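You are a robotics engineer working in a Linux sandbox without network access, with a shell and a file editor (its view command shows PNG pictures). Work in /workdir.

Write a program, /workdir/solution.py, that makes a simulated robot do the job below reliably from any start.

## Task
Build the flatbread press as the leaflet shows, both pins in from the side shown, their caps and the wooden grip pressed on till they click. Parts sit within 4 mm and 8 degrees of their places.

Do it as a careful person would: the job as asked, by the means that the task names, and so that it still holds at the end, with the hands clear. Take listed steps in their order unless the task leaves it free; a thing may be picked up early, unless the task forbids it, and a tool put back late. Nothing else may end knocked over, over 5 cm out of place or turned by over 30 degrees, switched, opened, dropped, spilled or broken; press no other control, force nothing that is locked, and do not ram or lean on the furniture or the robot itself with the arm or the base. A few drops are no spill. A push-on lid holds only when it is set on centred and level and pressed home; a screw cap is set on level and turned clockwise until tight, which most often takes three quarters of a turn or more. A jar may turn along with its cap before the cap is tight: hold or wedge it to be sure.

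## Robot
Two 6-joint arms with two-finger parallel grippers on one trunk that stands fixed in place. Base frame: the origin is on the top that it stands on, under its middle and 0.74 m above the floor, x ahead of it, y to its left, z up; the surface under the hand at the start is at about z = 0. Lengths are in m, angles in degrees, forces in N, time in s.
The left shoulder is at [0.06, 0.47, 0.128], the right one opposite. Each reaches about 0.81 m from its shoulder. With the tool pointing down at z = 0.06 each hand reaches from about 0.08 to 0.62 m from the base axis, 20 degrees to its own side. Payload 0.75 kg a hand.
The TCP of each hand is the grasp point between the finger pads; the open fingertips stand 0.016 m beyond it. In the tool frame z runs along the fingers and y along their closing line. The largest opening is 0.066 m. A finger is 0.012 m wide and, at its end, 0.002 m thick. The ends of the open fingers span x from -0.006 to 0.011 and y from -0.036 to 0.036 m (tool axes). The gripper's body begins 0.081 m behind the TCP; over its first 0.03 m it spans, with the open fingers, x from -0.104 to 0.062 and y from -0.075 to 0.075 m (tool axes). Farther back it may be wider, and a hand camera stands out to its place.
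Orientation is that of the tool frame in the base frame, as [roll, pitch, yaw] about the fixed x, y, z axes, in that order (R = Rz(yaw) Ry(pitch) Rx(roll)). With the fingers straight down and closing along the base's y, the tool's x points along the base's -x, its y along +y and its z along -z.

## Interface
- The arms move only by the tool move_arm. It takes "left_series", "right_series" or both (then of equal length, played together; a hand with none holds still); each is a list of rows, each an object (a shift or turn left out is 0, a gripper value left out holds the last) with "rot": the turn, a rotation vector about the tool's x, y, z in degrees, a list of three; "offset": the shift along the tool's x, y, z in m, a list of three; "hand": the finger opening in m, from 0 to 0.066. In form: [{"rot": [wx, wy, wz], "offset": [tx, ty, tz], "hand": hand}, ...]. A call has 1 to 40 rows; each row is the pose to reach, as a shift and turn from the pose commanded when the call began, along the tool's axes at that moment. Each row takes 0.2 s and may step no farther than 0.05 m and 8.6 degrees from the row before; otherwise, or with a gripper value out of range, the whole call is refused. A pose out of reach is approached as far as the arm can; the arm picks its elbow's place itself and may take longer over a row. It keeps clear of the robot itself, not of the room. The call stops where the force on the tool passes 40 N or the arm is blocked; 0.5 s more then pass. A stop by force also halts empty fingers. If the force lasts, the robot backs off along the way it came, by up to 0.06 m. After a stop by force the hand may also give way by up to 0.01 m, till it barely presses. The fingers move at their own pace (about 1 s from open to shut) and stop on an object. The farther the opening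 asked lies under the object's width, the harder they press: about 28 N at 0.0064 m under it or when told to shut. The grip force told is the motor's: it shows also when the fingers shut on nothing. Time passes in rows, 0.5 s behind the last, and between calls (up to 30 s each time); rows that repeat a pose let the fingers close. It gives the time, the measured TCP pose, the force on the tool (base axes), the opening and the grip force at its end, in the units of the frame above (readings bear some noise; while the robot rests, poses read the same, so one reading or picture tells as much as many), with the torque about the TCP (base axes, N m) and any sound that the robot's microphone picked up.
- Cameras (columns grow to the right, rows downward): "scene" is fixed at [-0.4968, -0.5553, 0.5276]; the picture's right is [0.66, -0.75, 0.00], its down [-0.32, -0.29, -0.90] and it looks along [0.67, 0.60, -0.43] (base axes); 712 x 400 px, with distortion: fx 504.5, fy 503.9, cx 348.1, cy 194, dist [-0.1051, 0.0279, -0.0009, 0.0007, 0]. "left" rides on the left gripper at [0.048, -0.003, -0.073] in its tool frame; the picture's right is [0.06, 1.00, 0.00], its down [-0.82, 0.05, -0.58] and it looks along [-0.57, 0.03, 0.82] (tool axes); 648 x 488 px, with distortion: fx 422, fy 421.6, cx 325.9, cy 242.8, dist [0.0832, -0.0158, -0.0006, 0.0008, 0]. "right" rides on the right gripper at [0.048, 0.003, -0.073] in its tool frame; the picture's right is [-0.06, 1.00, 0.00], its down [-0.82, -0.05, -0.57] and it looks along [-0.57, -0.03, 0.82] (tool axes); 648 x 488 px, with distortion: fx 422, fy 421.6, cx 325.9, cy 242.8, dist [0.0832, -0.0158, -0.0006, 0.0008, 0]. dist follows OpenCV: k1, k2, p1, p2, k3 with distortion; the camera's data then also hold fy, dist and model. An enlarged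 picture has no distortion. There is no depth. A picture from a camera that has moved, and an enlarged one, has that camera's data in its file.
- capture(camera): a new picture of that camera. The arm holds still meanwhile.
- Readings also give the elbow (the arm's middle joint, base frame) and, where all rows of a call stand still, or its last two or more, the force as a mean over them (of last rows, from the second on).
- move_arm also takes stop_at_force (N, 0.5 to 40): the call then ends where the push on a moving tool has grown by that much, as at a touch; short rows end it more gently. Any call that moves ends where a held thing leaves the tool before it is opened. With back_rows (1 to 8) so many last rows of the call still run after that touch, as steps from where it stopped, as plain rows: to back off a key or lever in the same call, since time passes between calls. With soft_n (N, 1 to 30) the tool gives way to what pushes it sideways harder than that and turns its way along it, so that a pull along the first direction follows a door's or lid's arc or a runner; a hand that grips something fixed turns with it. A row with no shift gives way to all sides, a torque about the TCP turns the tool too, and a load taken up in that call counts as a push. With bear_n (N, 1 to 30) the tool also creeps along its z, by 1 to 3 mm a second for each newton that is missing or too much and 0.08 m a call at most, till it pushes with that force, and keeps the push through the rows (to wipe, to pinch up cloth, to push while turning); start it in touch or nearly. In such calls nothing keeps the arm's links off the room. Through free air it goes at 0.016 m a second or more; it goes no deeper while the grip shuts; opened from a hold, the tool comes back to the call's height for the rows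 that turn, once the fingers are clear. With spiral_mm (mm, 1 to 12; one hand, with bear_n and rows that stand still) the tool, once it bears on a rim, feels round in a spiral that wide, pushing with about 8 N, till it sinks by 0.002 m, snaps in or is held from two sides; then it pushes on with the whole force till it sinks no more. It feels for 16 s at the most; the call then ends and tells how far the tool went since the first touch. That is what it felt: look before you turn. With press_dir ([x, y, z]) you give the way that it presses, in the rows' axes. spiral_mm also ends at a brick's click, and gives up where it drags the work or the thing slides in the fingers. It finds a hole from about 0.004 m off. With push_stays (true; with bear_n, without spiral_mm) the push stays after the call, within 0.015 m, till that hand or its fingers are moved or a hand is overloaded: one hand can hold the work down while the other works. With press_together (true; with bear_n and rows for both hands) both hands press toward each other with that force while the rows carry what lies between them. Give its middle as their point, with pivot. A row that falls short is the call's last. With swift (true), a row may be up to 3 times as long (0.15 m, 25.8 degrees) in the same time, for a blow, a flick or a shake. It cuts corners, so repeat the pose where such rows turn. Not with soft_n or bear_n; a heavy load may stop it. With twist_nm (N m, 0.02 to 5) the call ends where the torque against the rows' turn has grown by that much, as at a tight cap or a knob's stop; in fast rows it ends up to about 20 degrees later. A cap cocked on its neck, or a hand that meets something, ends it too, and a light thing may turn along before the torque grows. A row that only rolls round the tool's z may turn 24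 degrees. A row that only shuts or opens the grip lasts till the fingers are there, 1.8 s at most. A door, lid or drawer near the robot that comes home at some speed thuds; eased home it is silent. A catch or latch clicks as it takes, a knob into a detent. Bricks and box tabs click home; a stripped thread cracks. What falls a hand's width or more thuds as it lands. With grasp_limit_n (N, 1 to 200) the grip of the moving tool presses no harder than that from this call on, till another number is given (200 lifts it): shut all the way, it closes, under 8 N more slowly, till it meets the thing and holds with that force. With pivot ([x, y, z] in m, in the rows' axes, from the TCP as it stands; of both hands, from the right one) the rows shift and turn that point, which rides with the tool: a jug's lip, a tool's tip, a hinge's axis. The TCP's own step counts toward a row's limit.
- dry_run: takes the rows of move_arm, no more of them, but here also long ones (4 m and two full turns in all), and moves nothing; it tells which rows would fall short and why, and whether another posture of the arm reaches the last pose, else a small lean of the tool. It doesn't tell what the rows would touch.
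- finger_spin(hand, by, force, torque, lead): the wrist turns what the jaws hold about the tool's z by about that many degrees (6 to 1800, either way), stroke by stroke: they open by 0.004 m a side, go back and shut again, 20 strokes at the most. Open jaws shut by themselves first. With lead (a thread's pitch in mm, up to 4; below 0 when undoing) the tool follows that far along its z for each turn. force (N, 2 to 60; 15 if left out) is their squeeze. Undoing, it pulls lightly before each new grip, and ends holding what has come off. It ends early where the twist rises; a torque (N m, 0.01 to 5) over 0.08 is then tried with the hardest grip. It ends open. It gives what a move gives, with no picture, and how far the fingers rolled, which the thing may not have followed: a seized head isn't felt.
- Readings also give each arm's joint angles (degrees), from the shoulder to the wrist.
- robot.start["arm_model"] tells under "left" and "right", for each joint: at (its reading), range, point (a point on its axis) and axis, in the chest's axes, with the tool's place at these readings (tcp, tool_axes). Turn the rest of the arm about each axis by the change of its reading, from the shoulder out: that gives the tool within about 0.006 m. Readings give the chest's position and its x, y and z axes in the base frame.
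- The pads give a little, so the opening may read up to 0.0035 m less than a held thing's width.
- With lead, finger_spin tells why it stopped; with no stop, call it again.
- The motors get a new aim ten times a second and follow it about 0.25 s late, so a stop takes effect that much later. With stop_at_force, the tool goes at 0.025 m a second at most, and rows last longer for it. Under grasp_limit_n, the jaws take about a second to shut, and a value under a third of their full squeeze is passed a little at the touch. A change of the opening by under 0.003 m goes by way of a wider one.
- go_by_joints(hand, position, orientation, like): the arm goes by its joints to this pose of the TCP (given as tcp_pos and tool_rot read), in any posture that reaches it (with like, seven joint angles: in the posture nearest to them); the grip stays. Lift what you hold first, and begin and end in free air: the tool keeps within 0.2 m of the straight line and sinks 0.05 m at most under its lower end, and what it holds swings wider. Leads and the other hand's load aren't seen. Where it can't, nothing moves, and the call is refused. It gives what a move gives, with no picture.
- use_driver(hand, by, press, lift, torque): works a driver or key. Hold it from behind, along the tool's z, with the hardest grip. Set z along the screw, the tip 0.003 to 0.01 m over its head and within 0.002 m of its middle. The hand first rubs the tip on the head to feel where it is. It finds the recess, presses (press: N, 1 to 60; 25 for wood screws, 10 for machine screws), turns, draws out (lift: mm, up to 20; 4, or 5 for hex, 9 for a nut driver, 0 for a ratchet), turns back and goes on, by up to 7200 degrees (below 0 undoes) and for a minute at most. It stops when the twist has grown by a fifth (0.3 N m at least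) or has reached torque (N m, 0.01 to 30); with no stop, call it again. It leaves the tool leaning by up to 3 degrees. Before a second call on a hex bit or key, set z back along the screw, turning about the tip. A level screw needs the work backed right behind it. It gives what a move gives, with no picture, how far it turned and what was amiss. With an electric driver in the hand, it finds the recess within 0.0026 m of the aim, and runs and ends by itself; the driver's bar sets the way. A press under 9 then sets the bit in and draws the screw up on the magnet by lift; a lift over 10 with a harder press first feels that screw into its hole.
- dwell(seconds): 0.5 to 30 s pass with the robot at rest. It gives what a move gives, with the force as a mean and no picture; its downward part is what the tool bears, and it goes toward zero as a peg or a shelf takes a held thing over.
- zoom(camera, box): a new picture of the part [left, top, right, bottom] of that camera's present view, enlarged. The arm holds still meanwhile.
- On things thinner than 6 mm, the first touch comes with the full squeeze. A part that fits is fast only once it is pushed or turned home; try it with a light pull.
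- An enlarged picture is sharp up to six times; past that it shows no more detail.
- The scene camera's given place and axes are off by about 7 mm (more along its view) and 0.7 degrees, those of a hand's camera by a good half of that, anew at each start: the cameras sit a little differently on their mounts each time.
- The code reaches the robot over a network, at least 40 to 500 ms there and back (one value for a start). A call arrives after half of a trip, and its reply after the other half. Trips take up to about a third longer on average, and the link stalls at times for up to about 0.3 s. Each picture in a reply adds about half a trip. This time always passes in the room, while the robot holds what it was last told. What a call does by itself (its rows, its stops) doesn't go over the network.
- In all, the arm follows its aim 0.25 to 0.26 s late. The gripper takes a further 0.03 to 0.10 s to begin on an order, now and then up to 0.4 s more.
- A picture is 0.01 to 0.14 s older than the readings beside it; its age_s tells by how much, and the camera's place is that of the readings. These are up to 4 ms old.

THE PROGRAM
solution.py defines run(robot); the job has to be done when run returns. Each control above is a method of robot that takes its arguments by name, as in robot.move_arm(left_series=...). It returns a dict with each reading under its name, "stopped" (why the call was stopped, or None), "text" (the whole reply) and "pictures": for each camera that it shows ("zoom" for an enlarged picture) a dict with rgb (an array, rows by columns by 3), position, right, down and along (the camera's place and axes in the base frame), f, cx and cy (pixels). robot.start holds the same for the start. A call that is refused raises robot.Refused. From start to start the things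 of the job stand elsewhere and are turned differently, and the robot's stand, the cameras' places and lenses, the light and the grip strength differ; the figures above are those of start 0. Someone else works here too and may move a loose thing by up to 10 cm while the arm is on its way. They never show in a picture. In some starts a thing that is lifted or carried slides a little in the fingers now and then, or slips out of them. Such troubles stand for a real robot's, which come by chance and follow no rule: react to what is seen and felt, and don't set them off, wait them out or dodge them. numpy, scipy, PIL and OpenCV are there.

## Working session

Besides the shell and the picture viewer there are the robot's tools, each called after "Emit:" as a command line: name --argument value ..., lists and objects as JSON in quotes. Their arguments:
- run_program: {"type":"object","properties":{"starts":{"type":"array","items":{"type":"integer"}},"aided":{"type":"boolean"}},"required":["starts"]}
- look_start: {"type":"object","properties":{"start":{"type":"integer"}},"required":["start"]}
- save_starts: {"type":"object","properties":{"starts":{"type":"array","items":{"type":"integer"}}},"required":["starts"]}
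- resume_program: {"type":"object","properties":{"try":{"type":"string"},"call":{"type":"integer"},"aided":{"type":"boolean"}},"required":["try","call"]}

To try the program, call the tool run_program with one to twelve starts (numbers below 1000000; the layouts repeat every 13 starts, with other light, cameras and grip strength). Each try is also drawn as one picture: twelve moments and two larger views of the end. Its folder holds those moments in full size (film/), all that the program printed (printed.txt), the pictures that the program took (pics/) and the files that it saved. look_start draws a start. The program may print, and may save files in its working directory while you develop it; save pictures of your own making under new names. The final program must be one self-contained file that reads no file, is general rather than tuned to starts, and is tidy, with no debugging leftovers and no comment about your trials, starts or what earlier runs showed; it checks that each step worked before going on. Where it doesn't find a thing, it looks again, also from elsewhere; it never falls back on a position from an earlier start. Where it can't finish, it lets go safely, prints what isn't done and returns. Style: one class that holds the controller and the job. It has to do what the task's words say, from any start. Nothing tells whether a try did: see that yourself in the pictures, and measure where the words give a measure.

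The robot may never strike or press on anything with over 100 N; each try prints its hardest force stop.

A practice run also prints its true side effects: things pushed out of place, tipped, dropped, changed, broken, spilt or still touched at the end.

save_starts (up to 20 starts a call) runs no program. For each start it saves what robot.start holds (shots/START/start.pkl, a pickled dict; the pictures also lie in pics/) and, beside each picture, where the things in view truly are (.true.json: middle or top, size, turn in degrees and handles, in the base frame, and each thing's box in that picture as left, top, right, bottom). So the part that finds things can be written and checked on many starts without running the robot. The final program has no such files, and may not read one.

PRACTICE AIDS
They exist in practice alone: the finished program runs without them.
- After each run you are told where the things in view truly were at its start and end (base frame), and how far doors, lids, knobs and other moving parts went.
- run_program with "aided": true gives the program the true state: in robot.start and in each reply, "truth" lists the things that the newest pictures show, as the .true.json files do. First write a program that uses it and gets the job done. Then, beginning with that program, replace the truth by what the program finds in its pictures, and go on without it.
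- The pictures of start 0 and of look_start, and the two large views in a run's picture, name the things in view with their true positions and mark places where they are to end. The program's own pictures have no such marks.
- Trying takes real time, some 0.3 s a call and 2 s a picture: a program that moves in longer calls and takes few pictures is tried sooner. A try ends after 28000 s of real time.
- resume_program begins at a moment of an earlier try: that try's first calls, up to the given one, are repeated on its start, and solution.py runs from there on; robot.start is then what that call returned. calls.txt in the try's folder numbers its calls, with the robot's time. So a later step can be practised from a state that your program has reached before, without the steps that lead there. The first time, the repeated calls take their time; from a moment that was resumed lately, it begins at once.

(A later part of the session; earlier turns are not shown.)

```bash
cd /workdir && ls && ls old | tail -20 && wc -l src/* && cp solution.py /tmp/harness_last.py && cat solution.py | head -40 && cp old/solution_044.py solution.py && wc -l solution.py && ls runs | tail -20
```

```text
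dev
old
pics
runs
shots
solution.py
src
start0
p1_geom.py
p2_arm.py
p3_vision.py
p4_parts.py
par.py
solution_044.py
src_032
src_041
src_044
v1
   178 src/a_geom.py
   214 src/b_parts.py
   105 src/c_arm.py
   274 src/d_vision.py
   285 src/e_move.py
   237 src/f_look.py
   201 src/g_hold.py
   141 src/h_site.py
   330 src/i_steps.py
  1965 total
exec(open('/workdir/dev/load.py').read())
class L(Dev):
    def send(s,aims,*a,**k):
        r=super().send(aims,*a,**k); arm=aims[0][0]
        tips=apply(s.tool(arm),finger_shape(round(arm.width)).skin)[:,2].min()/MM
        s.log('  ',arm.hand,'F',arm.force.round(0),'j',(arm.joints/DEG).round(0),'low tip %.1f w %.1f'%(tips,arm.width),fmt(inv(s.P@shift(222))@s.tool(arm)))
        if arm.load or getattr(s,'had',0):
            s.had=1; v=s.shoot(arm); s.snap(v.image.astype(np.uint8).copy(),'stage')
            s.log([(t['centre'],t['foot_top_z']) for t in s.robot.truth if 'lever' in t['name']])
        return r
def run(robot):
    b=resume(robot,'049_start47/ck_roll_230.pkl',L); b.P=b.places['lever']
    b.tries(lambda: b.roll_over(*b.rolling(b.bedded('lever'),4)))
1919 solution.py
045_start65
045_start66
045_start67
045_start68
045_start69
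045_start70
045_start71
046_start67
047_start67
048_start41
048_start43
048_start46
048_start47
048_start50
048_start51
049_start41
049_start44
049_start47
049_start50
050_start47
```

```bash
cd /workdir && cat src/g_hold.py
```

```text
    def watch(self, arm, focus, span, helper=None, subjects=()):
        """Fits the press and what the hands hold to close pictures of a point; all places then hold for this arm as it reads.

        Mounted parts named as subjects are sought each on its own. Gives each part's counts of matched and of all edge points.
        """
        eyes = [arm] + ([helper] if helper else [])
        views = [self.shoot(eye, apply(inv(eye.bias), focus), span) for eye in eyes]
        press = ["base"] + self.mounted
        poses = {name: self.places[name] for name in press}
        ties = [("base", None, level(self.places["base"]), spread((10, 10, 0.5), (0.3, 0.3, 4)))]
        ties += [(name, *MATES[name], handling(name).play) for name in self.mounted]
        bodies, groups = [(name, kind(name).form, None) for name in press], [press] + [[name] for name in subjects]
        for hand in self.arms:
            poses[hand.hand] = hand.bias @ self.tool(hand)
            ties.append((hand.hand, None, self.tool(hand), spread(3, 0.5)))
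            bodies.append((hand.hand, finger_shape(round(hand.width)), 1.5 * MM))
            if hand.load and hand in eyes:
                poses[hand.load] = poses[hand.hand] @ hand.hold
                ties.append((hand.load, hand.hand, hand.hold, spread((2, 0.7, 2), (1, 4, 1.5))))
                bodies.append((hand.load, kind(hand.load).form, None))
                groups.append([hand.load])
        for view in views:
            view.bodies = bodies
        fit = self.fit_scene(poses, views, ties, groups)
        frame = self.tool(arm) @ inv(fit.poses[arm.hand])
        for name in press:
            self.places[name] = frame @ fit.poses[name]
        for hand in eyes:
            hand.bias = frame @ fit.poses[hand.hand] @ inv(self.tool(hand))
            if hand.load:
                hand.hold = inv(fit.poses[hand.hand]) @ fit.poses[hand.load]
        return {name: sum(fit.counts[view.rig, name] for view in views) for name in press}

    def fit_scene(self, poses, views, ties, groups):
        """Fits all poses; where a group of bodies matches a view badly, it slides and shakes that group and tries again."""
        def matches(fit):
            counts = np.array([sum(fit.counts[view.rig, name] for name in names) for view, names in pairs])
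            return (counts[:, 0] + 5) / (counts[:, 1] + 6)

        pairs, best = list(product(views, groups)), fit_poses(poses, views, ties, (4, 2.5, 1.3, 0.7))
        for attempt in range(12):
            if matches(best).min() > 0.83 - 0.022 * attempt:
                break
            view, names = pairs[matches(best).argmin()]
            start = dict(best.poses if attempt % 2 else poses)
            pivot = start[names[0]] @ (EYE if names[0] == "base" else pose(apply(grasps_of(names[0])[0], PAD[:3, 3])))
            shake = spread((3, 3, 2), (0, 0, 2.5)) if names[0] == "base" else spread((3, 0, 3), (0, 7, 0))
            moved = pivot @ from_twist(self.random.normal(0, shake) * (attempt > 1)) @ inv(pivot)
            moved = pose(best_shift(view, {**start, **{name: moved @ start[name] for name in names}}, names, 14)) @ moved
            if names[0] == "base":
                carried = [view.rig] + [name for name, parent, _, _ in ties if parent == view.rig]
                start.update({name: inv(moved) @ start[name] for name in carried})
            else:
                start[names[0]] = moved @ start[names[0]]
            best = max(best, fit_poses(start, views, ties, (4, 2.5, 2, 1.3, 0.7)), key=lambda fit: matches(fit).sum())
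        for (_, names), share in zip(pairs, matches(best)):
            if share < 0.57 and names[0] not in self.mounted:
                raise RuntimeError(f"the {names[0]} isn't seen where it should be")
        return best

    # ------------------------------------------------------------ holding

    def access(self, arm, name, grasps, place):
        """How freely the empty hand gets at a part with each grasp: in mm of room, or half degrees of the joints."""
        joints, free = self.solve(arm, np.concatenate([place @ grasps, place @ grasps @ BACK]))
        skip = (name, "base", *self.mounted) if name in ("base", *self.mounted) else (name,)
        room = self.clearance(Bag(**{**vars(arm), "load": None}), joints, kind(name).width + SPARE, 6, skip, [])
        return np.minimum(2 * free, room).reshape(2, -1).min(0)

    def leeway(self, arm, hand):
        """How many mm the robot would let the hand go on from a pose toward the arm's own foot."""
        toward = unit((arm.chain.points[0] - hand[:3, 3]) * (1, 1, 0))
        joints = self.solve(arm, [hand @ BACK] + [pose(toward * far * MM) @ hand for far in range(0, 26, 2)])[0]
        return 2 * self.rehearse(arm, wide_way(arm.aim, joints[0]), joints[1:]) - 2

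    def bedded(self, name):
        """A part's place without the arm's errors of measure: in its groove, or exactly on what it lies on."""
        place = self.places[name]
        grooves = [T for T in self.places["rest"] @ np.array(GROOVES) if "pin" in name and max(apart(T, place)) < 9]
        return min(grooves or [level(place) @ rest for rest in kind(name).rests], key=lambda T: sum(apart(T, place)))

    def best_grasp(self, arm, name, grasps, limits):
        """Of grasps and the margins that they leave later on, the one that suits the arm best, with its spin and its margin."""
        spins, best = handling(name).spins, Bag(worth=-np.inf, margin=0)
        options = np.array([turn("x", spin) @ chosen for chosen in grasps for spin in spins])
        margins = np.minimum(self.access(arm, name, options, self.bedded(name)), np.repeat(np.minimum(limits, 22), len(spins)))
        costs = np.add.outer(np.linspace(0, 6, len(grasps)), np.minimum(np.abs(spins), 25) / 5).ravel()
        for k in np.argsort(costs - margins):
            if margins[k] > 4 and margins[k] - costs[k] > best.worth:
                margin = min(margins[k], 1.3 * self.leeway(arm, self.places[name] @ options[k]))
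                if margin > 4 and margin - costs[k] > best.worth:
                    best = Bag(worth=margin - costs[k], margin=margin, grasp=options[k], spin=turn("x", spins[k % len(spins)]))
        return best

    def take(self, arm, name, chosen, thin=False):
        """Closes the fingers on a part that stands or lies still; tells whether it was there and is held.

        Where it is thin, pictures show it less surely, and the fingers feel their way down to the table.
        """
        part, pads, steps = kind(name), apply(chosen, PAD[:3, 3]), np.arange(9, 1, -1.5) if thin else [3]
        self.reach(arm, self.places[name] @ chosen @ BACK, OPEN if part.size > 80 else part.width + SPARE)
        self.settle(arm, self.places[name] @ chosen @ BACK, 3)
        view = self.shoot(arm, apply(self.places[name], pads), min(part.size + 30, 130))
        find = self.hunt(view, name, self.places[name], (-6, -3, 0, 3, 6), 9, least=0.1, about=pads)
        if not find or find.match < part.match - 0.1 * thin:
            return False
        self.places[name], hand, arm.opening = find.place, find.place @ chosen, part.width + SPARE
        self.settle(arm, hand @ shift(z=-26), 1.5)
        free = self.glide(arm, hand @ shift(z=-steps[0]), 6, rest=2) and not held_back(arm)
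        for short in steps[1:]:
            free = free and self.inch(arm, np.zeros(3), apply(hand, (0, 0, -short * MM))) and not held_back(arm)
        if free:
            self.settle(arm, hand, 0.8, tries=4)
        else:
            self.relax(arm)
        if apart(self.tool(arm), hand)[0] < steps[0] + 2:
            hold = inv(self.tool(arm)) @ find.place
            self.set_fingers(arm, 0)
            if -SQUEEZE < arm.width - part.width < 2.5:
                arm.load, arm.hold = name, shift(y=-apply(hold, pads)[1] / MM) @ hold
                return True
            self.set_fingers(arm, part.width + SPARE)
        self.glide(arm, self.tool(arm) @ BACK)
        return False

    def relax(self, *arms):
        """Brings the aims back to where the joints are, so that the hands neither push nor creep."""
        self.send([(arm, arm.joints[None]) for arm in arms], 6, rest=1)

    def release(self, arm):
        """Opens the fingers, and draws the hand back."""
        self.places[arm.load] = self.tool(arm) @ arm.hold
        self.set_fingers(arm, arm.width + SPARE + 1)
        arm.load = None
        self.glide(arm, self.tool(arm) @ BACK)

    def free_spots(self, name, near):
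        """Places on the bare table where a part would lie well apart from all else, the nearest first."""
        spots = np.array([on_table(x, y, yaw) for x in np.arange(0.06, 0.36, 0.03) for y in np.arange(-0.33, 0.34, 0.03)
                          for yaw in range(0, 360, 30)]) @ kind(name).rests[0]
        skins = apply(spots, kind(name).form.skin)
        spots = spots[np.minimum(self.distances(0.012)(skins), self.inland(skins)).min(1) > 30]
        distance, angle = apart(near, spots)
        return list(spots[np.argsort(distance + angle / 3)])

    def put_down(self, arm, serves=None):
        """Lays the load on the first spot that serves; by default where it was picked up, or where it is easily taken to its seat."""
        name, home = arm.load, [self.homes[arm.load]] if arm.load in self.homes else []
        seated = self.ways(name, self.places["base"][None], grasps_of(name))[0].max(1)
        suited = grasps_of(name)[seated >= min(18, seated.max() - 3)]
        self.rise(arm, 25, 10)
        for spot in home + self.free_spots(name, self.tool(arm) @ arm.hold):
            goal, easy = spot @ inv(arm.hold), home and spot is home[0]
            if (self.access(arm, name, inv(arm.hold)[None], spot)[0] > (2 if easy else 10)
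                    and (serves(spot) if serves else easy or self.access(arm, name, suited, spot).max() > 18)
                    and self.leeway(arm, goal) > 3):
                self.reach(arm, shift(z=45) @ goal)
                for height in (12, 4, 1):
                    self.settle(arm, shift(z=height) @ goal, 1.2, arm.hold[:3, 3], 5)
                self.check_load(arm)
                self.release(arm)
                self.strayed[name] = apply(spot, np.array(kind(name).middle) * MM) * (1, 1, 0)
                return
        raise RuntimeError(f"there is no room to lay the {name} down")

    def rolling(self, place, need=11):
        """A way (arm, grasp, course) to roll the lever at a place past its edge, by its round peg; or None."""
        options = []
        for arm, sense, grasp in product(self.arms, (1, -1), fan((PEG_END - 12, 0, 4), (180, 0), [0])):
            chosen = turn("x", -17 * sense) @ grasp
            course = np.array([turn("y", -2 * s) @ turn("x", 62 * sense * s) for s in np.linspace(0, 1, 7)])
            options.append((self.access(arm, "lever", course @ chosen, place).min(), arm, chosen, course))
        for margin, arm, chosen, course in sorted(options, key=lambda option: -option[0]):
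            if margin > need and all(self.leeway(arm, place @ step @ chosen) > need + 4 for step in course[[0, -1]]):
                return arm, chosen, course
        return None

    def roll_over(self, arm, chosen, course):
        """Turns a lever that lies on its side back, while its other end stays on the table."""
        self.park(self.other(arm))
        if self.take(arm, "lever", chosen, True):
            self.follow(arm, self.trace(arm, self.places["lever"] @ course[1:] @ inv(arm.hold)), 5, rest=2)
            self.release(arm)
            self.places["lever"] = level(self.places["lever"]) @ kind("lever").rests[0]
        self.park(arm)

    def lean(self, arm, joints, push, point=PAD[:3, 3]):
        """How far the aim must lead the soft joints for a point of the hand to push with a force (N, base axes)."""
        force = self.tool(arm, joints)[:3, :3].T @ push
        return jacobian(arm.chain, joints).T @ np.r_[force, np.cross(point, force)] / STIFFNESS

    def haul(self, arm, end, turned, driven):
        """Turns or drives the base, which the hand holds by a fork."""
        start = level(self.tool(arm) @ arm.hold)
        poses = np.array([start @ stroke(end, turned * s, driven * s) @ inv(arm.hold) for s in np.linspace(0, 1, 13)])
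        path = self.trace(arm, poses[1:])
        if len(path):
            pushes = unit(np.diff(apply(poses, PAD[None, :3, 3])[:, 0], axis=0)) * (4 if turned else 14)
            self.send([(arm, path + [self.lean(arm, joints, push) for joints, push in zip(path, pushes)])], 6, rest=2)
            self.relax(arm)
```

```bash
cd /workdir && cat src/i_steps.py src/h_site.py
```

```text
    # ------------------------------------------------------------ mounting

    def seat(self, name, short=0):
        """Where a part belongs on its mate as that was last seen, or so many mm short of that."""
        return self.places[MATES[name][0]] @ MATES[name][1] @ short_of(name, short)

    def miss(self, name, place):
        """How far the nose of a part at this place is off its seat: in mm along the part's axes, and along its way in."""
        nose = np.array(handling(name).nose) * MM
        error = (apply(inv(self.seat(name)) @ place, nose) - nose) / MM
        return error, -error @ handling(name).axis

    def pick(self, arm, name):
        """Lifts a part with a grasp that also suits its seat; one that lies awkwardly is first laid down elsewhere."""
        suited = grasps_of(name)
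        seated = self.ways(name, self.places["base"][None], suited)[0].max(1)
        if seated.max() <= 4:
            raise RuntimeError(f"the press stands where the {name} can't be mounted")
        others, wanted = handling(name).others, min(10, seated.max())
        for _ in range(8):
            tipped = self.review(arm) if name in self.mounted else self.inspect(arm, name)
            way = tipped and self.rolling(self.bedded(name), 4)
            if way:
                self.roll_over(*way)
                continue
            self.set_fingers(arm, kind(name).width + SPARE)
            best = direct = self.best_grasp(arm, name, suited, seated)
            if direct.margin < wanted:
                best = max(direct, self.best_grasp(arm, name, others, np.full(len(others), 22)), key=lambda option: option.margin)
            if not best.margin:
                raise RuntimeError(f"the {name} lies where it can't be taken")
            if self.take(arm, name, best.grasp):
                arm.hold, place = arm.hold @ best.spin, self.places.pop(name) @ best.spin
                self.strayed.pop(name, None)
                if name in self.mounted:
                    self.mounted.remove(name)
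                    self.askew = False
                elif best is direct:
                    self.homes.setdefault(name, place)
                self.rise(arm, 45, 10)
                self.check_load(arm)
                if best is direct and not tipped:
                    return
                self.put_down(arm, self.rolling if tipped else None)
                wanted = 4
        raise RuntimeError(f"the {name} can't be picked up")

    def attend(self, helper, arm, roll):
        """Sets the idle hand's camera where it will see the other hand's load go in; gives that hand, or None."""
        name, how = arm.load, handling(arm.load)
        places = np.array([self.seat(name, short) @ roll for short in (0, how.mouth, how.mouth + 24)])
        postures = self.solve(arm, places @ inv(arm.hold))[0]
        limbs = [limb for joints in postures for limb in self.limbs(arm, joints, arm.width)]
        focus = apply(places[1], np.array(how.nose) * MM)

        def sees(joints):
            eye = (self.tool(helper, joints) @ helper.mount)[:3, 3]
            screens = [(self.stand, EYE)] + [limb for limb in limbs if limb[0] is not kind(name).form]
            return (self.clearance(helper, joints, OPEN, partner=limbs)[0] > 22
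                    and not any(hidden(form, apply(inv(T), eye), apply(inv(T), [focus]), 2 * MM)[0] for form, T in screens))

        headings = yaw_of(places[0] @ inv(arm.hold)) + np.array((90, 60, 40, -90, -60, -40))
        if any(self.face(helper, focus, distance, (headings, 12), sees) for distance in (0.17, 0.25)):
            self.watch(helper, focus, 150)
            return helper
        return None

    def look(self, arm, helper, span=85):
        """Looks where the load meets its mate, and tells how far it is off its seat."""
        name, how = arm.load, handling(arm.load)
        self.check_load(arm)
        self.watch(arm, apply(self.seat(name, min(how.mouth, 35)), np.array(how.nose) * MM), span, helper,
                   [mate for mate in self.mounted if mate == MATES[name][0]])
        return self.miss(name, self.tool(arm) @ arm.hold)

    def nudge(self, arm, short, point):
        """One fine step that brings a point of the load (mm) to where it is when the load is so far short of its seat."""
        point = np.array(point) * MM
        self.inch(arm, apply(arm.hold, point), apply(self.seat(arm.load, short), point))
        return self.miss(arm.load, self.tool(arm) @ arm.hold)

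    def centre(self, arm, helper, short, sight):
        """Corrects till the pictures show the nose within sight of its line, about so far short of its seat."""
        looked, (error, _) = True, self.look(arm, helper)
        for attempt in range(16):
            if (np.abs(error) * (1 - np.abs(handling(arm.load).axis)) < np.multiply(sight, 1 + attempt / 30)).all():
                if looked:
                    return True
                looked, (error, _) = True, self.look(arm, helper)
            else:
                looked, (error, _) = False, self.nudge(arm, short + 0.5 - attempt / 12, handling(arm.load).nose)
        return False

    def line_up(self, arm, helper, roll):
        """Turns the load true, well before its mate, and then brings its nose up to the mouth."""
        name, how = arm.load, handling(arm.load)
        for attempt in range(5):
            self.settle(arm, self.seat(name, how.mouth + 14) @ roll @ inv(arm.hold), 2, apply(arm.hold, np.array(how.nose) * MM))
            self.look(arm, helper, 125)
            distance, angle = apart(self.seat(name, how.mouth + 14) @ roll @ shift(*how.nose), self.tool(arm) @ arm.hold @ shift(*how.nose))
            if distance < 4 and angle < 1.2 + 0.3 * attempt:
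                break
        for short in (10, 7, 5, 3.5):
            self.nudge(arm, how.mouth + short, how.nose)
        return self.centre(arm, helper, how.mouth + 2.8, how.sight)

    def slide_in(self, arm, helper):
        """Leads the lined-up load in by small steps; tells whether it got far enough."""
        how, stalls = handling(arm.load), 0
        seen = self.miss(arm.load, self.tool(arm) @ arm.hold)[1]
        self.nudge(arm, how.mouth - 2, how.nose)
        for _ in range(24):
            short = self.look(arm, helper)[1]
            stalls, seen = stalls + 1 if short > min(seen - 1.5, how.mouth - 0.7) else 0, short
            if short < (how.enough if stalls else how.stop + 1) or self.snapped:
                return True
            if stalls > 2:
                break
            for _ in range(1 if stalls else 2):
                aim = max(short - 3.7, how.stop)
                short = self.nudge(arm, aim, how.nose if short > how.mouth - 1 else how.tail)[1]
                if short > aim + 1.2 or short < how.stop + 1:
                    break
        return False

    def back_out(self, arm):
        """Draws the load back along its way in, till it is clear of its mate."""
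        how = handling(arm.load)
        for short in np.arange(self.miss(arm.load, self.tool(arm) @ arm.hold)[1] + 4, how.mouth + 12, 5):
            self.nudge(arm, short, how.tail)

    def brace(self, arm, pin):
        """Sets the fingertips behind a pin's head, and pushes it in if it is far out; gives the point of the hand that bears on it."""
        def hand(k, short):
            return inv(arm.bias) @ self.seat(pin, short) @ BRACES[k][1]

        short = self.miss(pin, self.places[pin])[1]
        joints, free = self.solve(arm, np.array([hand(k, back) for back in (0, short + 25) for k in range(len(BRACES))]))
        room = np.minimum(2 * free, self.clearance(arm, joints, NARROW, 12, (pin,))).reshape(2, -1).min(0)
        k = np.argmax(np.minimum(room, 22) - 0.3 * np.arange(len(BRACES)))
        if room[k] < 5:
            raise RuntimeError(f"the {pin} can't be backed")
        tip = BRACES[k][0]
        self.travel(arm, joints[len(BRACES) + k], NARROW)
        self.settle(arm, hand(k, short + 14), 2, tip)
        if self.other(arm).load:
            self.look(self.other(arm), arm, 110)
        else:
            self.watch(arm, self.places[pin][:3, 3], 110, None, [pin])
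        short = self.miss(pin, self.places[pin])[1]
        for back in np.arange(1, short + 11, 3)[::-1]:
            self.inch(arm, tip, apply(hand(k, back + 1), tip))
        return tip

    def push_in(self, pin):
        """Pushes a pin in that stands too far out for its cap."""
        arm = self.worker(pin)
        self.brace(arm, pin)
        self.glide(arm, pose(self.seat(pin)[:3, 0] * -0.02) @ self.tool(arm))
        self.watch(arm, self.places[pin][:3, 3], 110, None, [pin])
        self.park(arm)

    def press(self, arm, forces, backer=None, tip=None):
        """Pushes the load home, against the other hand if one is given, harder step by step till it is heard to snap on."""
        way = self.seat(arm.load)[:3, 0]
        pushers = [(arm, arm.hold[:3, 3], way)] + ([(backer, tip, -way)] if backer else [])
        lines = [apply(self.tool(hand), point) for hand, point, _ in pushers]
        for rise in np.diff(forces, prepend=0):
            aims = []
            for (hand, point, push), line_ in zip(pushers, lines):
                drift = apply(self.tool(hand), point) - line_
                righted = solve_joints(hand.chain, pose(way * (way @ drift) - drift) @ forward(hand.chain, hand.aim)[0], hand.aim)[0]
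                aims.append((hand, (righted + self.lean(hand, hand.joints, rise * push, point))[None]))
            if self.snapped or not self.send(aims, 2, rest=1):
                break
        self.relax(*[hand for hand, _, _ in pushers])
        if backer:
            self.glide(backer, pose(way * 0.02) @ self.tool(backer))

    def swing(self):
        """How many mm the lever's free end lies beside the middle of the low fork."""
        return apply(inv(self.places["base"]) @ self.places["lever"], (2 * FORK * MM, 0, 0))[1] / MM

    def straighten(self, arm, helper):
        """Swings the lever to the middle of the press, by the grip that the hand holds."""
        for _ in range(8):
            self.look(arm, helper)
            if abs(self.swing()) < 0.6:
                break
            point = arm.hold[:3, 3]
            self.inch(arm, point, apply(self.tool(arm), point) - self.places["base"][:3, 1] * 1.2 * self.swing() * MM)
        self.relax(arm)

    def insert(self, arm, helper, roll):
        """Lines the load up and leads it in, backing out for a new try where it sticks."""
        name = arm.load
        self.reach(arm, self.seat(name, handling(name).mouth + 24) @ roll @ inv(arm.hold))
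        for attempt in range(4):
            if self.line_up(arm, helper, roll) and self.slide_in(arm, helper):
                return
            between_cheeks = "pin" in name and 33 < self.miss(name, self.tool(arm) @ arm.hold)[1] < 46
            self.back_out(arm)
            if between_cheeks and attempt:
                self.askew = True
                break
        raise RuntimeError(f"the {name} doesn't go in")

    def mount(self, name):
        """Brings one part to its seat, leaves it there, and checks it."""
        arm, how, mate = self.worker(name), handling(name), MATES[name][0]
        idle, laid, self.snapped = self.other(arm), name in ("plate", "lever"), False
        arm.bias = idle.bias = EYE
        if "cap" in name and self.miss(mate, self.places[mate])[1] > 5:
            self.push_in(mate)
        self.pick(arm, name)
        margins = self.ways(name, self.places["base"][None], [inv(arm.hold)])[0, 0]
        roll = turn("x", how.rolls[np.argmax(np.minimum(margins, 24) - np.abs(how.rolls) / 8)])
        helper = self.attend(idle, arm, roll)
        self.insert(arm, helper, roll)
        if laid:
            self.centre(arm, helper, how.stop, (0.8, 1.2, 9))
            self.nudge(arm, 0, how.nose)
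            self.centre(arm, helper, 0, (0.55, 1.5, 9))
        elif "cap" in name:
            self.relax(arm)
            tip = self.brace(idle, mate)
            if norm(self.miss(name, self.tool(arm) @ arm.hold)[0][1:]) > 3.6:
                raise RuntimeError(f"the {name} has slid off its pin")
            self.press(arm, (3, 6, 8, 10, 12, 14, 16, 18), idle, tip)
        elif name == "grip":
            self.press(arm, (1, 2, 3, 4, 5, 6, 8, 10, 12))
            if self.snapped:
                self.straighten(arm, helper)
        self.check_load(arm)
        if not (laid or "pin" in name or self.snapped):
            raise RuntimeError(f"the {name} doesn't snap on")
        self.release(arm)
        self.mounted.append(name)
        self.judge(self.watch(arm, apply(self.seat(name), np.array(how.tail) * MM), 110, helper, [name]))
        self.askew = bool(laid and (np.abs(self.miss(name, self.places[name])[0]) > np.array((1, 3, 2)) + 0.15 * self.mishaps).any())
        self.park(arm)
        self.park(idle)
        if self.askew:
            raise RuntimeError(f"the {name}'s hole isn't in line with the fork's")

    # ------------------------------------------------------------ checking and setting right

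    def judge(self, counts):
        """Strikes the last part off the mounted ones if pictures show that it is gone; it holds all the earlier ones in."""
        name = self.mounted[-1]
        hits, total = counts[name]
        if total > 15 and hits < 0.3 * total:
            self.strayed[name], self.askew = self.places.pop(self.mounted.pop())[:3, 3] * (1, 1, 0), False
            raise RuntimeError(f"the {name} isn't in its seat")

    def review(self, arm):
        """Looks at the press anew from end to end."""
        self.inspect(arm, "base")
        arm.bias = self.other(arm).bias = EYE
        for end, names in ((-FORK, ("high cap", "high pin", "lever")), (FORK + 15, ("grip", "low cap", "low pin", "lever", "plate"))):
            names, focus = [name for name in names if name in self.mounted], apply(self.places["base"], (end * MM, 0, 0.05))
            if names and self.face(arm, focus, 0.2, (yaw_of(self.places["base"]) + np.array((0, 180)), -25)):
                counts = self.watch(arm, focus, 150, None, names)
                if self.mounted[-1] in names:
                    self.judge(counts)
        self.park(arm)

    def finish(self):
        """Checks the whole press, and swings its lever back to the middle if it has shifted."""
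        arm, grasps = self.worker("grip"), grasps_of("grip")
        for _ in range(3):
            self.review(self.other(arm))
            if abs(self.swing()) < 2:
                return
            if self.take(arm, "grip", grasps[self.access(arm, "grip", grasps, self.places["grip"]).argmax()]):
                self.mounted.remove("grip")
                self.snapped = True
                self.straighten(arm, None)
                self.release(arm)
                self.mounted.append("grip")
            self.park(arm)

    def let_go(self):
        """Frees both hands without harm to the parts, and parks them."""
        for arm in sorted(self.arms, key=lambda arm: bool(arm.load)):
            self.check_load(arm)
            name = arm.load
            if name == "base" or name and self.snapped:
                self.release(arm)
                self.mounted += [name] * (name != "base")
            elif name:
                if norm(self.miss(name, self.tool(arm) @ arm.hold)[0]) < handling(name).mouth + 8:
                    self.back_out(arm)
                self.put_down(arm)
            elif self.clearance(arm, arm.joints)[0] < 15:
                self.glide(arm, self.tool(arm) @ BACK)
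            self.park(arm)

    def work(self):
        """Does all that is left of the job."""
        if self.table is None:
            self.calibrate()
            self.survey()
        self.find_parts()
        if self.mishaps:
            self.review(self.worker("plate"))
        self.set_base()
        for name in PARTS[len(self.mounted) + 1 - self.askew:]:
            self.mount(name)
        self.finish()

    def tries(self, *steps):
        """Takes some steps, and tells whether they went without a mishap."""
        try:
            for step in steps:
                step()
        except (RuntimeError, np.linalg.LinAlgError, self.robot.Refused) as trouble:
            print(f"Trouble: {trouble}.")
            self.mishaps += 1
            return False
        return True

    def build(self):
        """Does the whole job; after a mishap it frees the hands, looks at everything anew and goes on from there."""
        if self.tries(self.work) or any(self.tries(self.let_go, self.work) for _ in range(10)):
            print("The press is built.")
        else:
            any(self.tries(self.let_go) for _ in range(3))
            print("Not done:", ", ".join(PARTS[len(self.mounted) + 1:]) or "the last check")

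    # ------------------------------------------------------------ where the press is built

    def worker(self, name):
        """The arm that mounts a part: the caps and the plate are left to the arm on the far side from the pins."""
        pins = self.arms[int(self.places["rest"][1, 3] < 0)]
        return self.other(pins) if name == "plate" or "cap" in name else pins

    def margins(self, arm, name, bases, hands, opening, held=None):
        """For each place of the base and each pose of the hand at it, how freely the arm gets there when it is a part's turn."""
        joints, free = self.solve(arm, (bases[:, None] @ hands).reshape(-1, 4, 4))
        ghost = Bag(**{**vars(arm), "load": None if held is None else name, "hold": held})
        for batch in np.array_split(np.flatnonzero(free > 0), (free > 0).sum() // 200 + 1):
            if len(batch):
                room = self.clearance(ghost, joints[batch], opening, 8, PARTS[:PARTS.index(name) + 1], [])
                free[batch] = np.minimum(2 * free[batch], room)
        return free.reshape(len(bases), -1)

    def ways(self, name, bases, grasps):
        """The margins with which a part can be mounted, for each place of the base, each grasp and each roll."""
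        arm, how, result = self.worker(name), handling(name), []
        seats = np.array([SEATS[name] @ turn("x", roll) for roll in how.rolls])
        if "cap" in name:
            braces = np.array([SEATS[MATES[name][0]] @ brace for _, brace in BRACES])
            backed = self.margins(self.other(arm), name, bases, braces, NARROW)
        for chosen in grasps:
            ends = [self.margins(arm, name, bases, seats @ hand, kind(name).width, inv(chosen))
                    for hand in (chosen, short_of(name, how.mouth + 24) @ chosen, chosen @ BACK)]
            if "cap" in name:
                between_hands = np.array([gap(GRIPPER, hand, apply(braces, GRIPPER.skin).reshape(-1, 3)).reshape(len(braces), -1).min(1)
                                          for hand in seats @ chosen]) / MM
                ends.append(np.minimum(backed[:, None], 1.5 * between_hands).max(2))
            result.append(np.min(ends, 0))
        return np.stack(result, 1)

    def rate(self, bases, least=0):
        """The margins with which all that is left can be mounted at places of the base; those under the least are rough."""
        rating = np.full(len(bases), 26.0)
        for name in ("high pin", "low pin", "grip", "lever", "plate", "high cap", "low cap"):
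            alive = rating > least
            if alive.any() and name not in self.mounted:
                grasps = grasps_of(name)[{"pin": slice(2, 3), "cap": slice(1, 2)}.get(name.split()[-1], slice(4))]
                rating[alive] = np.minimum(rating[alive], self.ways(name, bases[alive], grasps).max((1, 2)))
        return rating

    def distances(self, height, skip=()):
        """A function that tells how many mm points lie from the nearest thing that reaches a height."""
        grid = np.mgrid[-60:120, -90:90].transpose(1, 2, 0).reshape(-1, 2) * 5 * MM
        things = [(self.stand, EYE)] + [(kind(name).form, T) for name, T in self.places.items() if name not in skip]
        free = np.min([gap(form, T, np.c_[grid, np.full(len(grid), height)]) for form, T in things], 0) > 3 * MM
        table = 5 * cv2.distanceTransform(free.reshape(180, 180).astype(np.uint8), cv2.DIST_L2, cv2.DIST_MASK_PRECISE)
        return lambda points: sample(table, (points[..., 1::-1] - grid[0, ::-1]) / (5 * MM))

    def elbow_room(self, distances, bases, overhang=-60):
        """Free mm round the base at each of its places, which must also keep it on the table."""
        points = apply(bases, np.array([(0, 0, 0), (FORK, 0, 0), (-FORK, 0, 0)]) * MM)
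        return np.minimum(distances(points) - (80, 24, 24), self.inland(points) - (60, overhang, overhang)).min(1)

    def sites(self, low):
        """The nearest places of the base that suit the job even if they are missed a little, and their margin."""
        bases = np.array([on_table(x, y, yaw) for x in np.arange(0.14, 0.31, 0.02) for y in np.arange(-0.12, 0.13, 0.02)
                          for yaw in range(0, 360, 10)])
        bases = bases[np.argsort(np.sum(apart(self.places["base"], bases), 0))]
        room = self.elbow_room(low, bases, 5)
        misses = np.array([shift(x, y) @ turn("z", yaw) for x, y, yaw in ((6, 6, 4), (6, -6, -4), (-6, 6, -4), (-6, -6, 4))])
        for least in (22, 15, 8):
            roomy, found = bases[room > least + 4], []
            for batch in np.array_split(roomy, len(roomy) // 80 + 1):
                good = batch[self.rate(batch, least) > least][:8]
                shaken = self.rate((good[:, None] @ misses).reshape(-1, 4, 4), least - 4)
                found += list(good[shaken.reshape(-1, 4).min(1) > least - 4])
                if len(found) > 7:
                    break
            if len(found) > 1:
                return np.array(found), least
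        raise RuntimeError("there is no room to build the press")

    def strokes_to(self, sites, low, tall, barred):
        """A cheap row of strokes (fork, degrees, mm) that drags the base to one of the sites, not begun by a barred fork."""
        start, forks = self.places["base"], (-1,) if "low pin" in self.mounted else (1, -1)
        moves = [(end, *move) for end in forks for move in ((10, 0), (-10, 0), (0, 14), (0, -14))]
        steps, ends = np.array([stroke(*move) for move in moves]), np.array([move[0] for move in moves])
        held = np.array([[apply(T, (end * FORK * MM, 0, 0)) for end, T in zip(ends, poses)] for poses in (steps, [EYE] * len(steps))])
        need, yaws = min(14, self.elbow_room(low, start[None])[0] - 2), np.array([yaw_of(site) for site in sites])
        queue, seen = [(0, 0, 0, start, [])], set()
        while queue:
            _, _, cost, base, done = heappop(queue)
            key = (*(base[:2, 3] / (8 * MM)).round(), round(yaw_of(base) / 10), done and done[-1][0] or 0)
            if key in seen:
                continue
            seen.add(key)
            turns, distance = np.abs(wrap(yaws - yaw_of(base))), norm(sites[:, :2, 3] - base[:2, 3], axis=1) / MM
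            if done and ((turns < 6) & (distance < 8)).any():
                return done
            room, handy = self.elbow_room(low, base @ steps), tall(apply(base, held)).min(0)
            for k in np.flatnonzero((room > need) & (handy > 72)):
                if done or ends[k] not in barred:
                    change = 0 if done and done[-1] == moves[k] else 1 if done and done[-1][0] == ends[k] else 5
                    total = cost + 1 + change + max(0, 28 - room[k]) / 8 + max(0, 95 - handy[k]) / 15
                    heappush(queue, (total + 1.5 * np.maximum(turns / 10, distance / 14).min(), len(seen) * 8 + k, total,
                                     base @ steps[k], done + [moves[k]]))
        raise RuntimeError("the base can't be brought to a place where the press can be built")

    def drag(self, strokes):
        """Takes the base by a fork, and does as many of the first strokes as one grasp allows; tells whether it did any."""
        end, best = strokes[0][0], (0,)
        strokes = list(takewhile(lambda move: move[0] == end, strokes))[:8]
        course = np.array(list(accumulate([stroke(*move) for move in strokes], np.matmul, initial=self.places["base"])))
        for arm, chosen in product(self.arms, fan((end * FORK, 0, 32 if end > 0 else 48), (0, 180), (0, 15, -15))):
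            joints, free = self.solve(arm, course @ chosen)
            room = np.minimum(2 * free, self.clearance(arm, joints, 50, 8, ("base", *self.mounted)))
            count = len(list(takewhile(bool, (room > 10) & (np.abs(np.diff(joints, axis=0, prepend=joints[:1])).max(1) < 1)))) - 1
            if count > 0 and self.access(arm, "base", chosen[None], course[0])[0] > 8:
                worth = count + min(room[:count + 1].min(), 30) / 15 - 3 * abs(chosen[0, 2])
                best = max(best, (worth, count, arm, chosen), key=lambda option: option[0])
        if not best[0]:
            return False
        _, count, arm, chosen = best
        if self.take(arm, "base", chosen):
            for move, same in groupby(strokes[:count]):
                self.haul(arm, end, *np.multiply(move[1:], len(list(same))))
            self.release(arm)
        self.inspect(arm, "base")
        self.park(arm)
        return True

    def set_base(self):
        """Drags the base till it stands where both arms can do all the steps that are left; with parts on it, only if it must."""
        low, tall = (self.distances(height, ("base", *self.mounted)) for height in (0.012, 0.11))
        sites, margin, barred = None, 22, []
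        for attempt in range(14):
            base = self.places["base"][None]
            rating = min(self.rate(base)[0], self.elbow_room(low, base, 0)[0])
            if "lever" in self.mounted or rating > (5 if self.mounted else margin * (0.85 - attempt / 30)):
                return
            if sites is None:
                sites, margin = self.sites(low)
            else:
                strokes = self.strokes_to(sites, low, tall, barred)
                barred = [] if self.drag(strokes) else barred + [strokes[0][0]]
        raise RuntimeError("the base doesn't come to its place")
```

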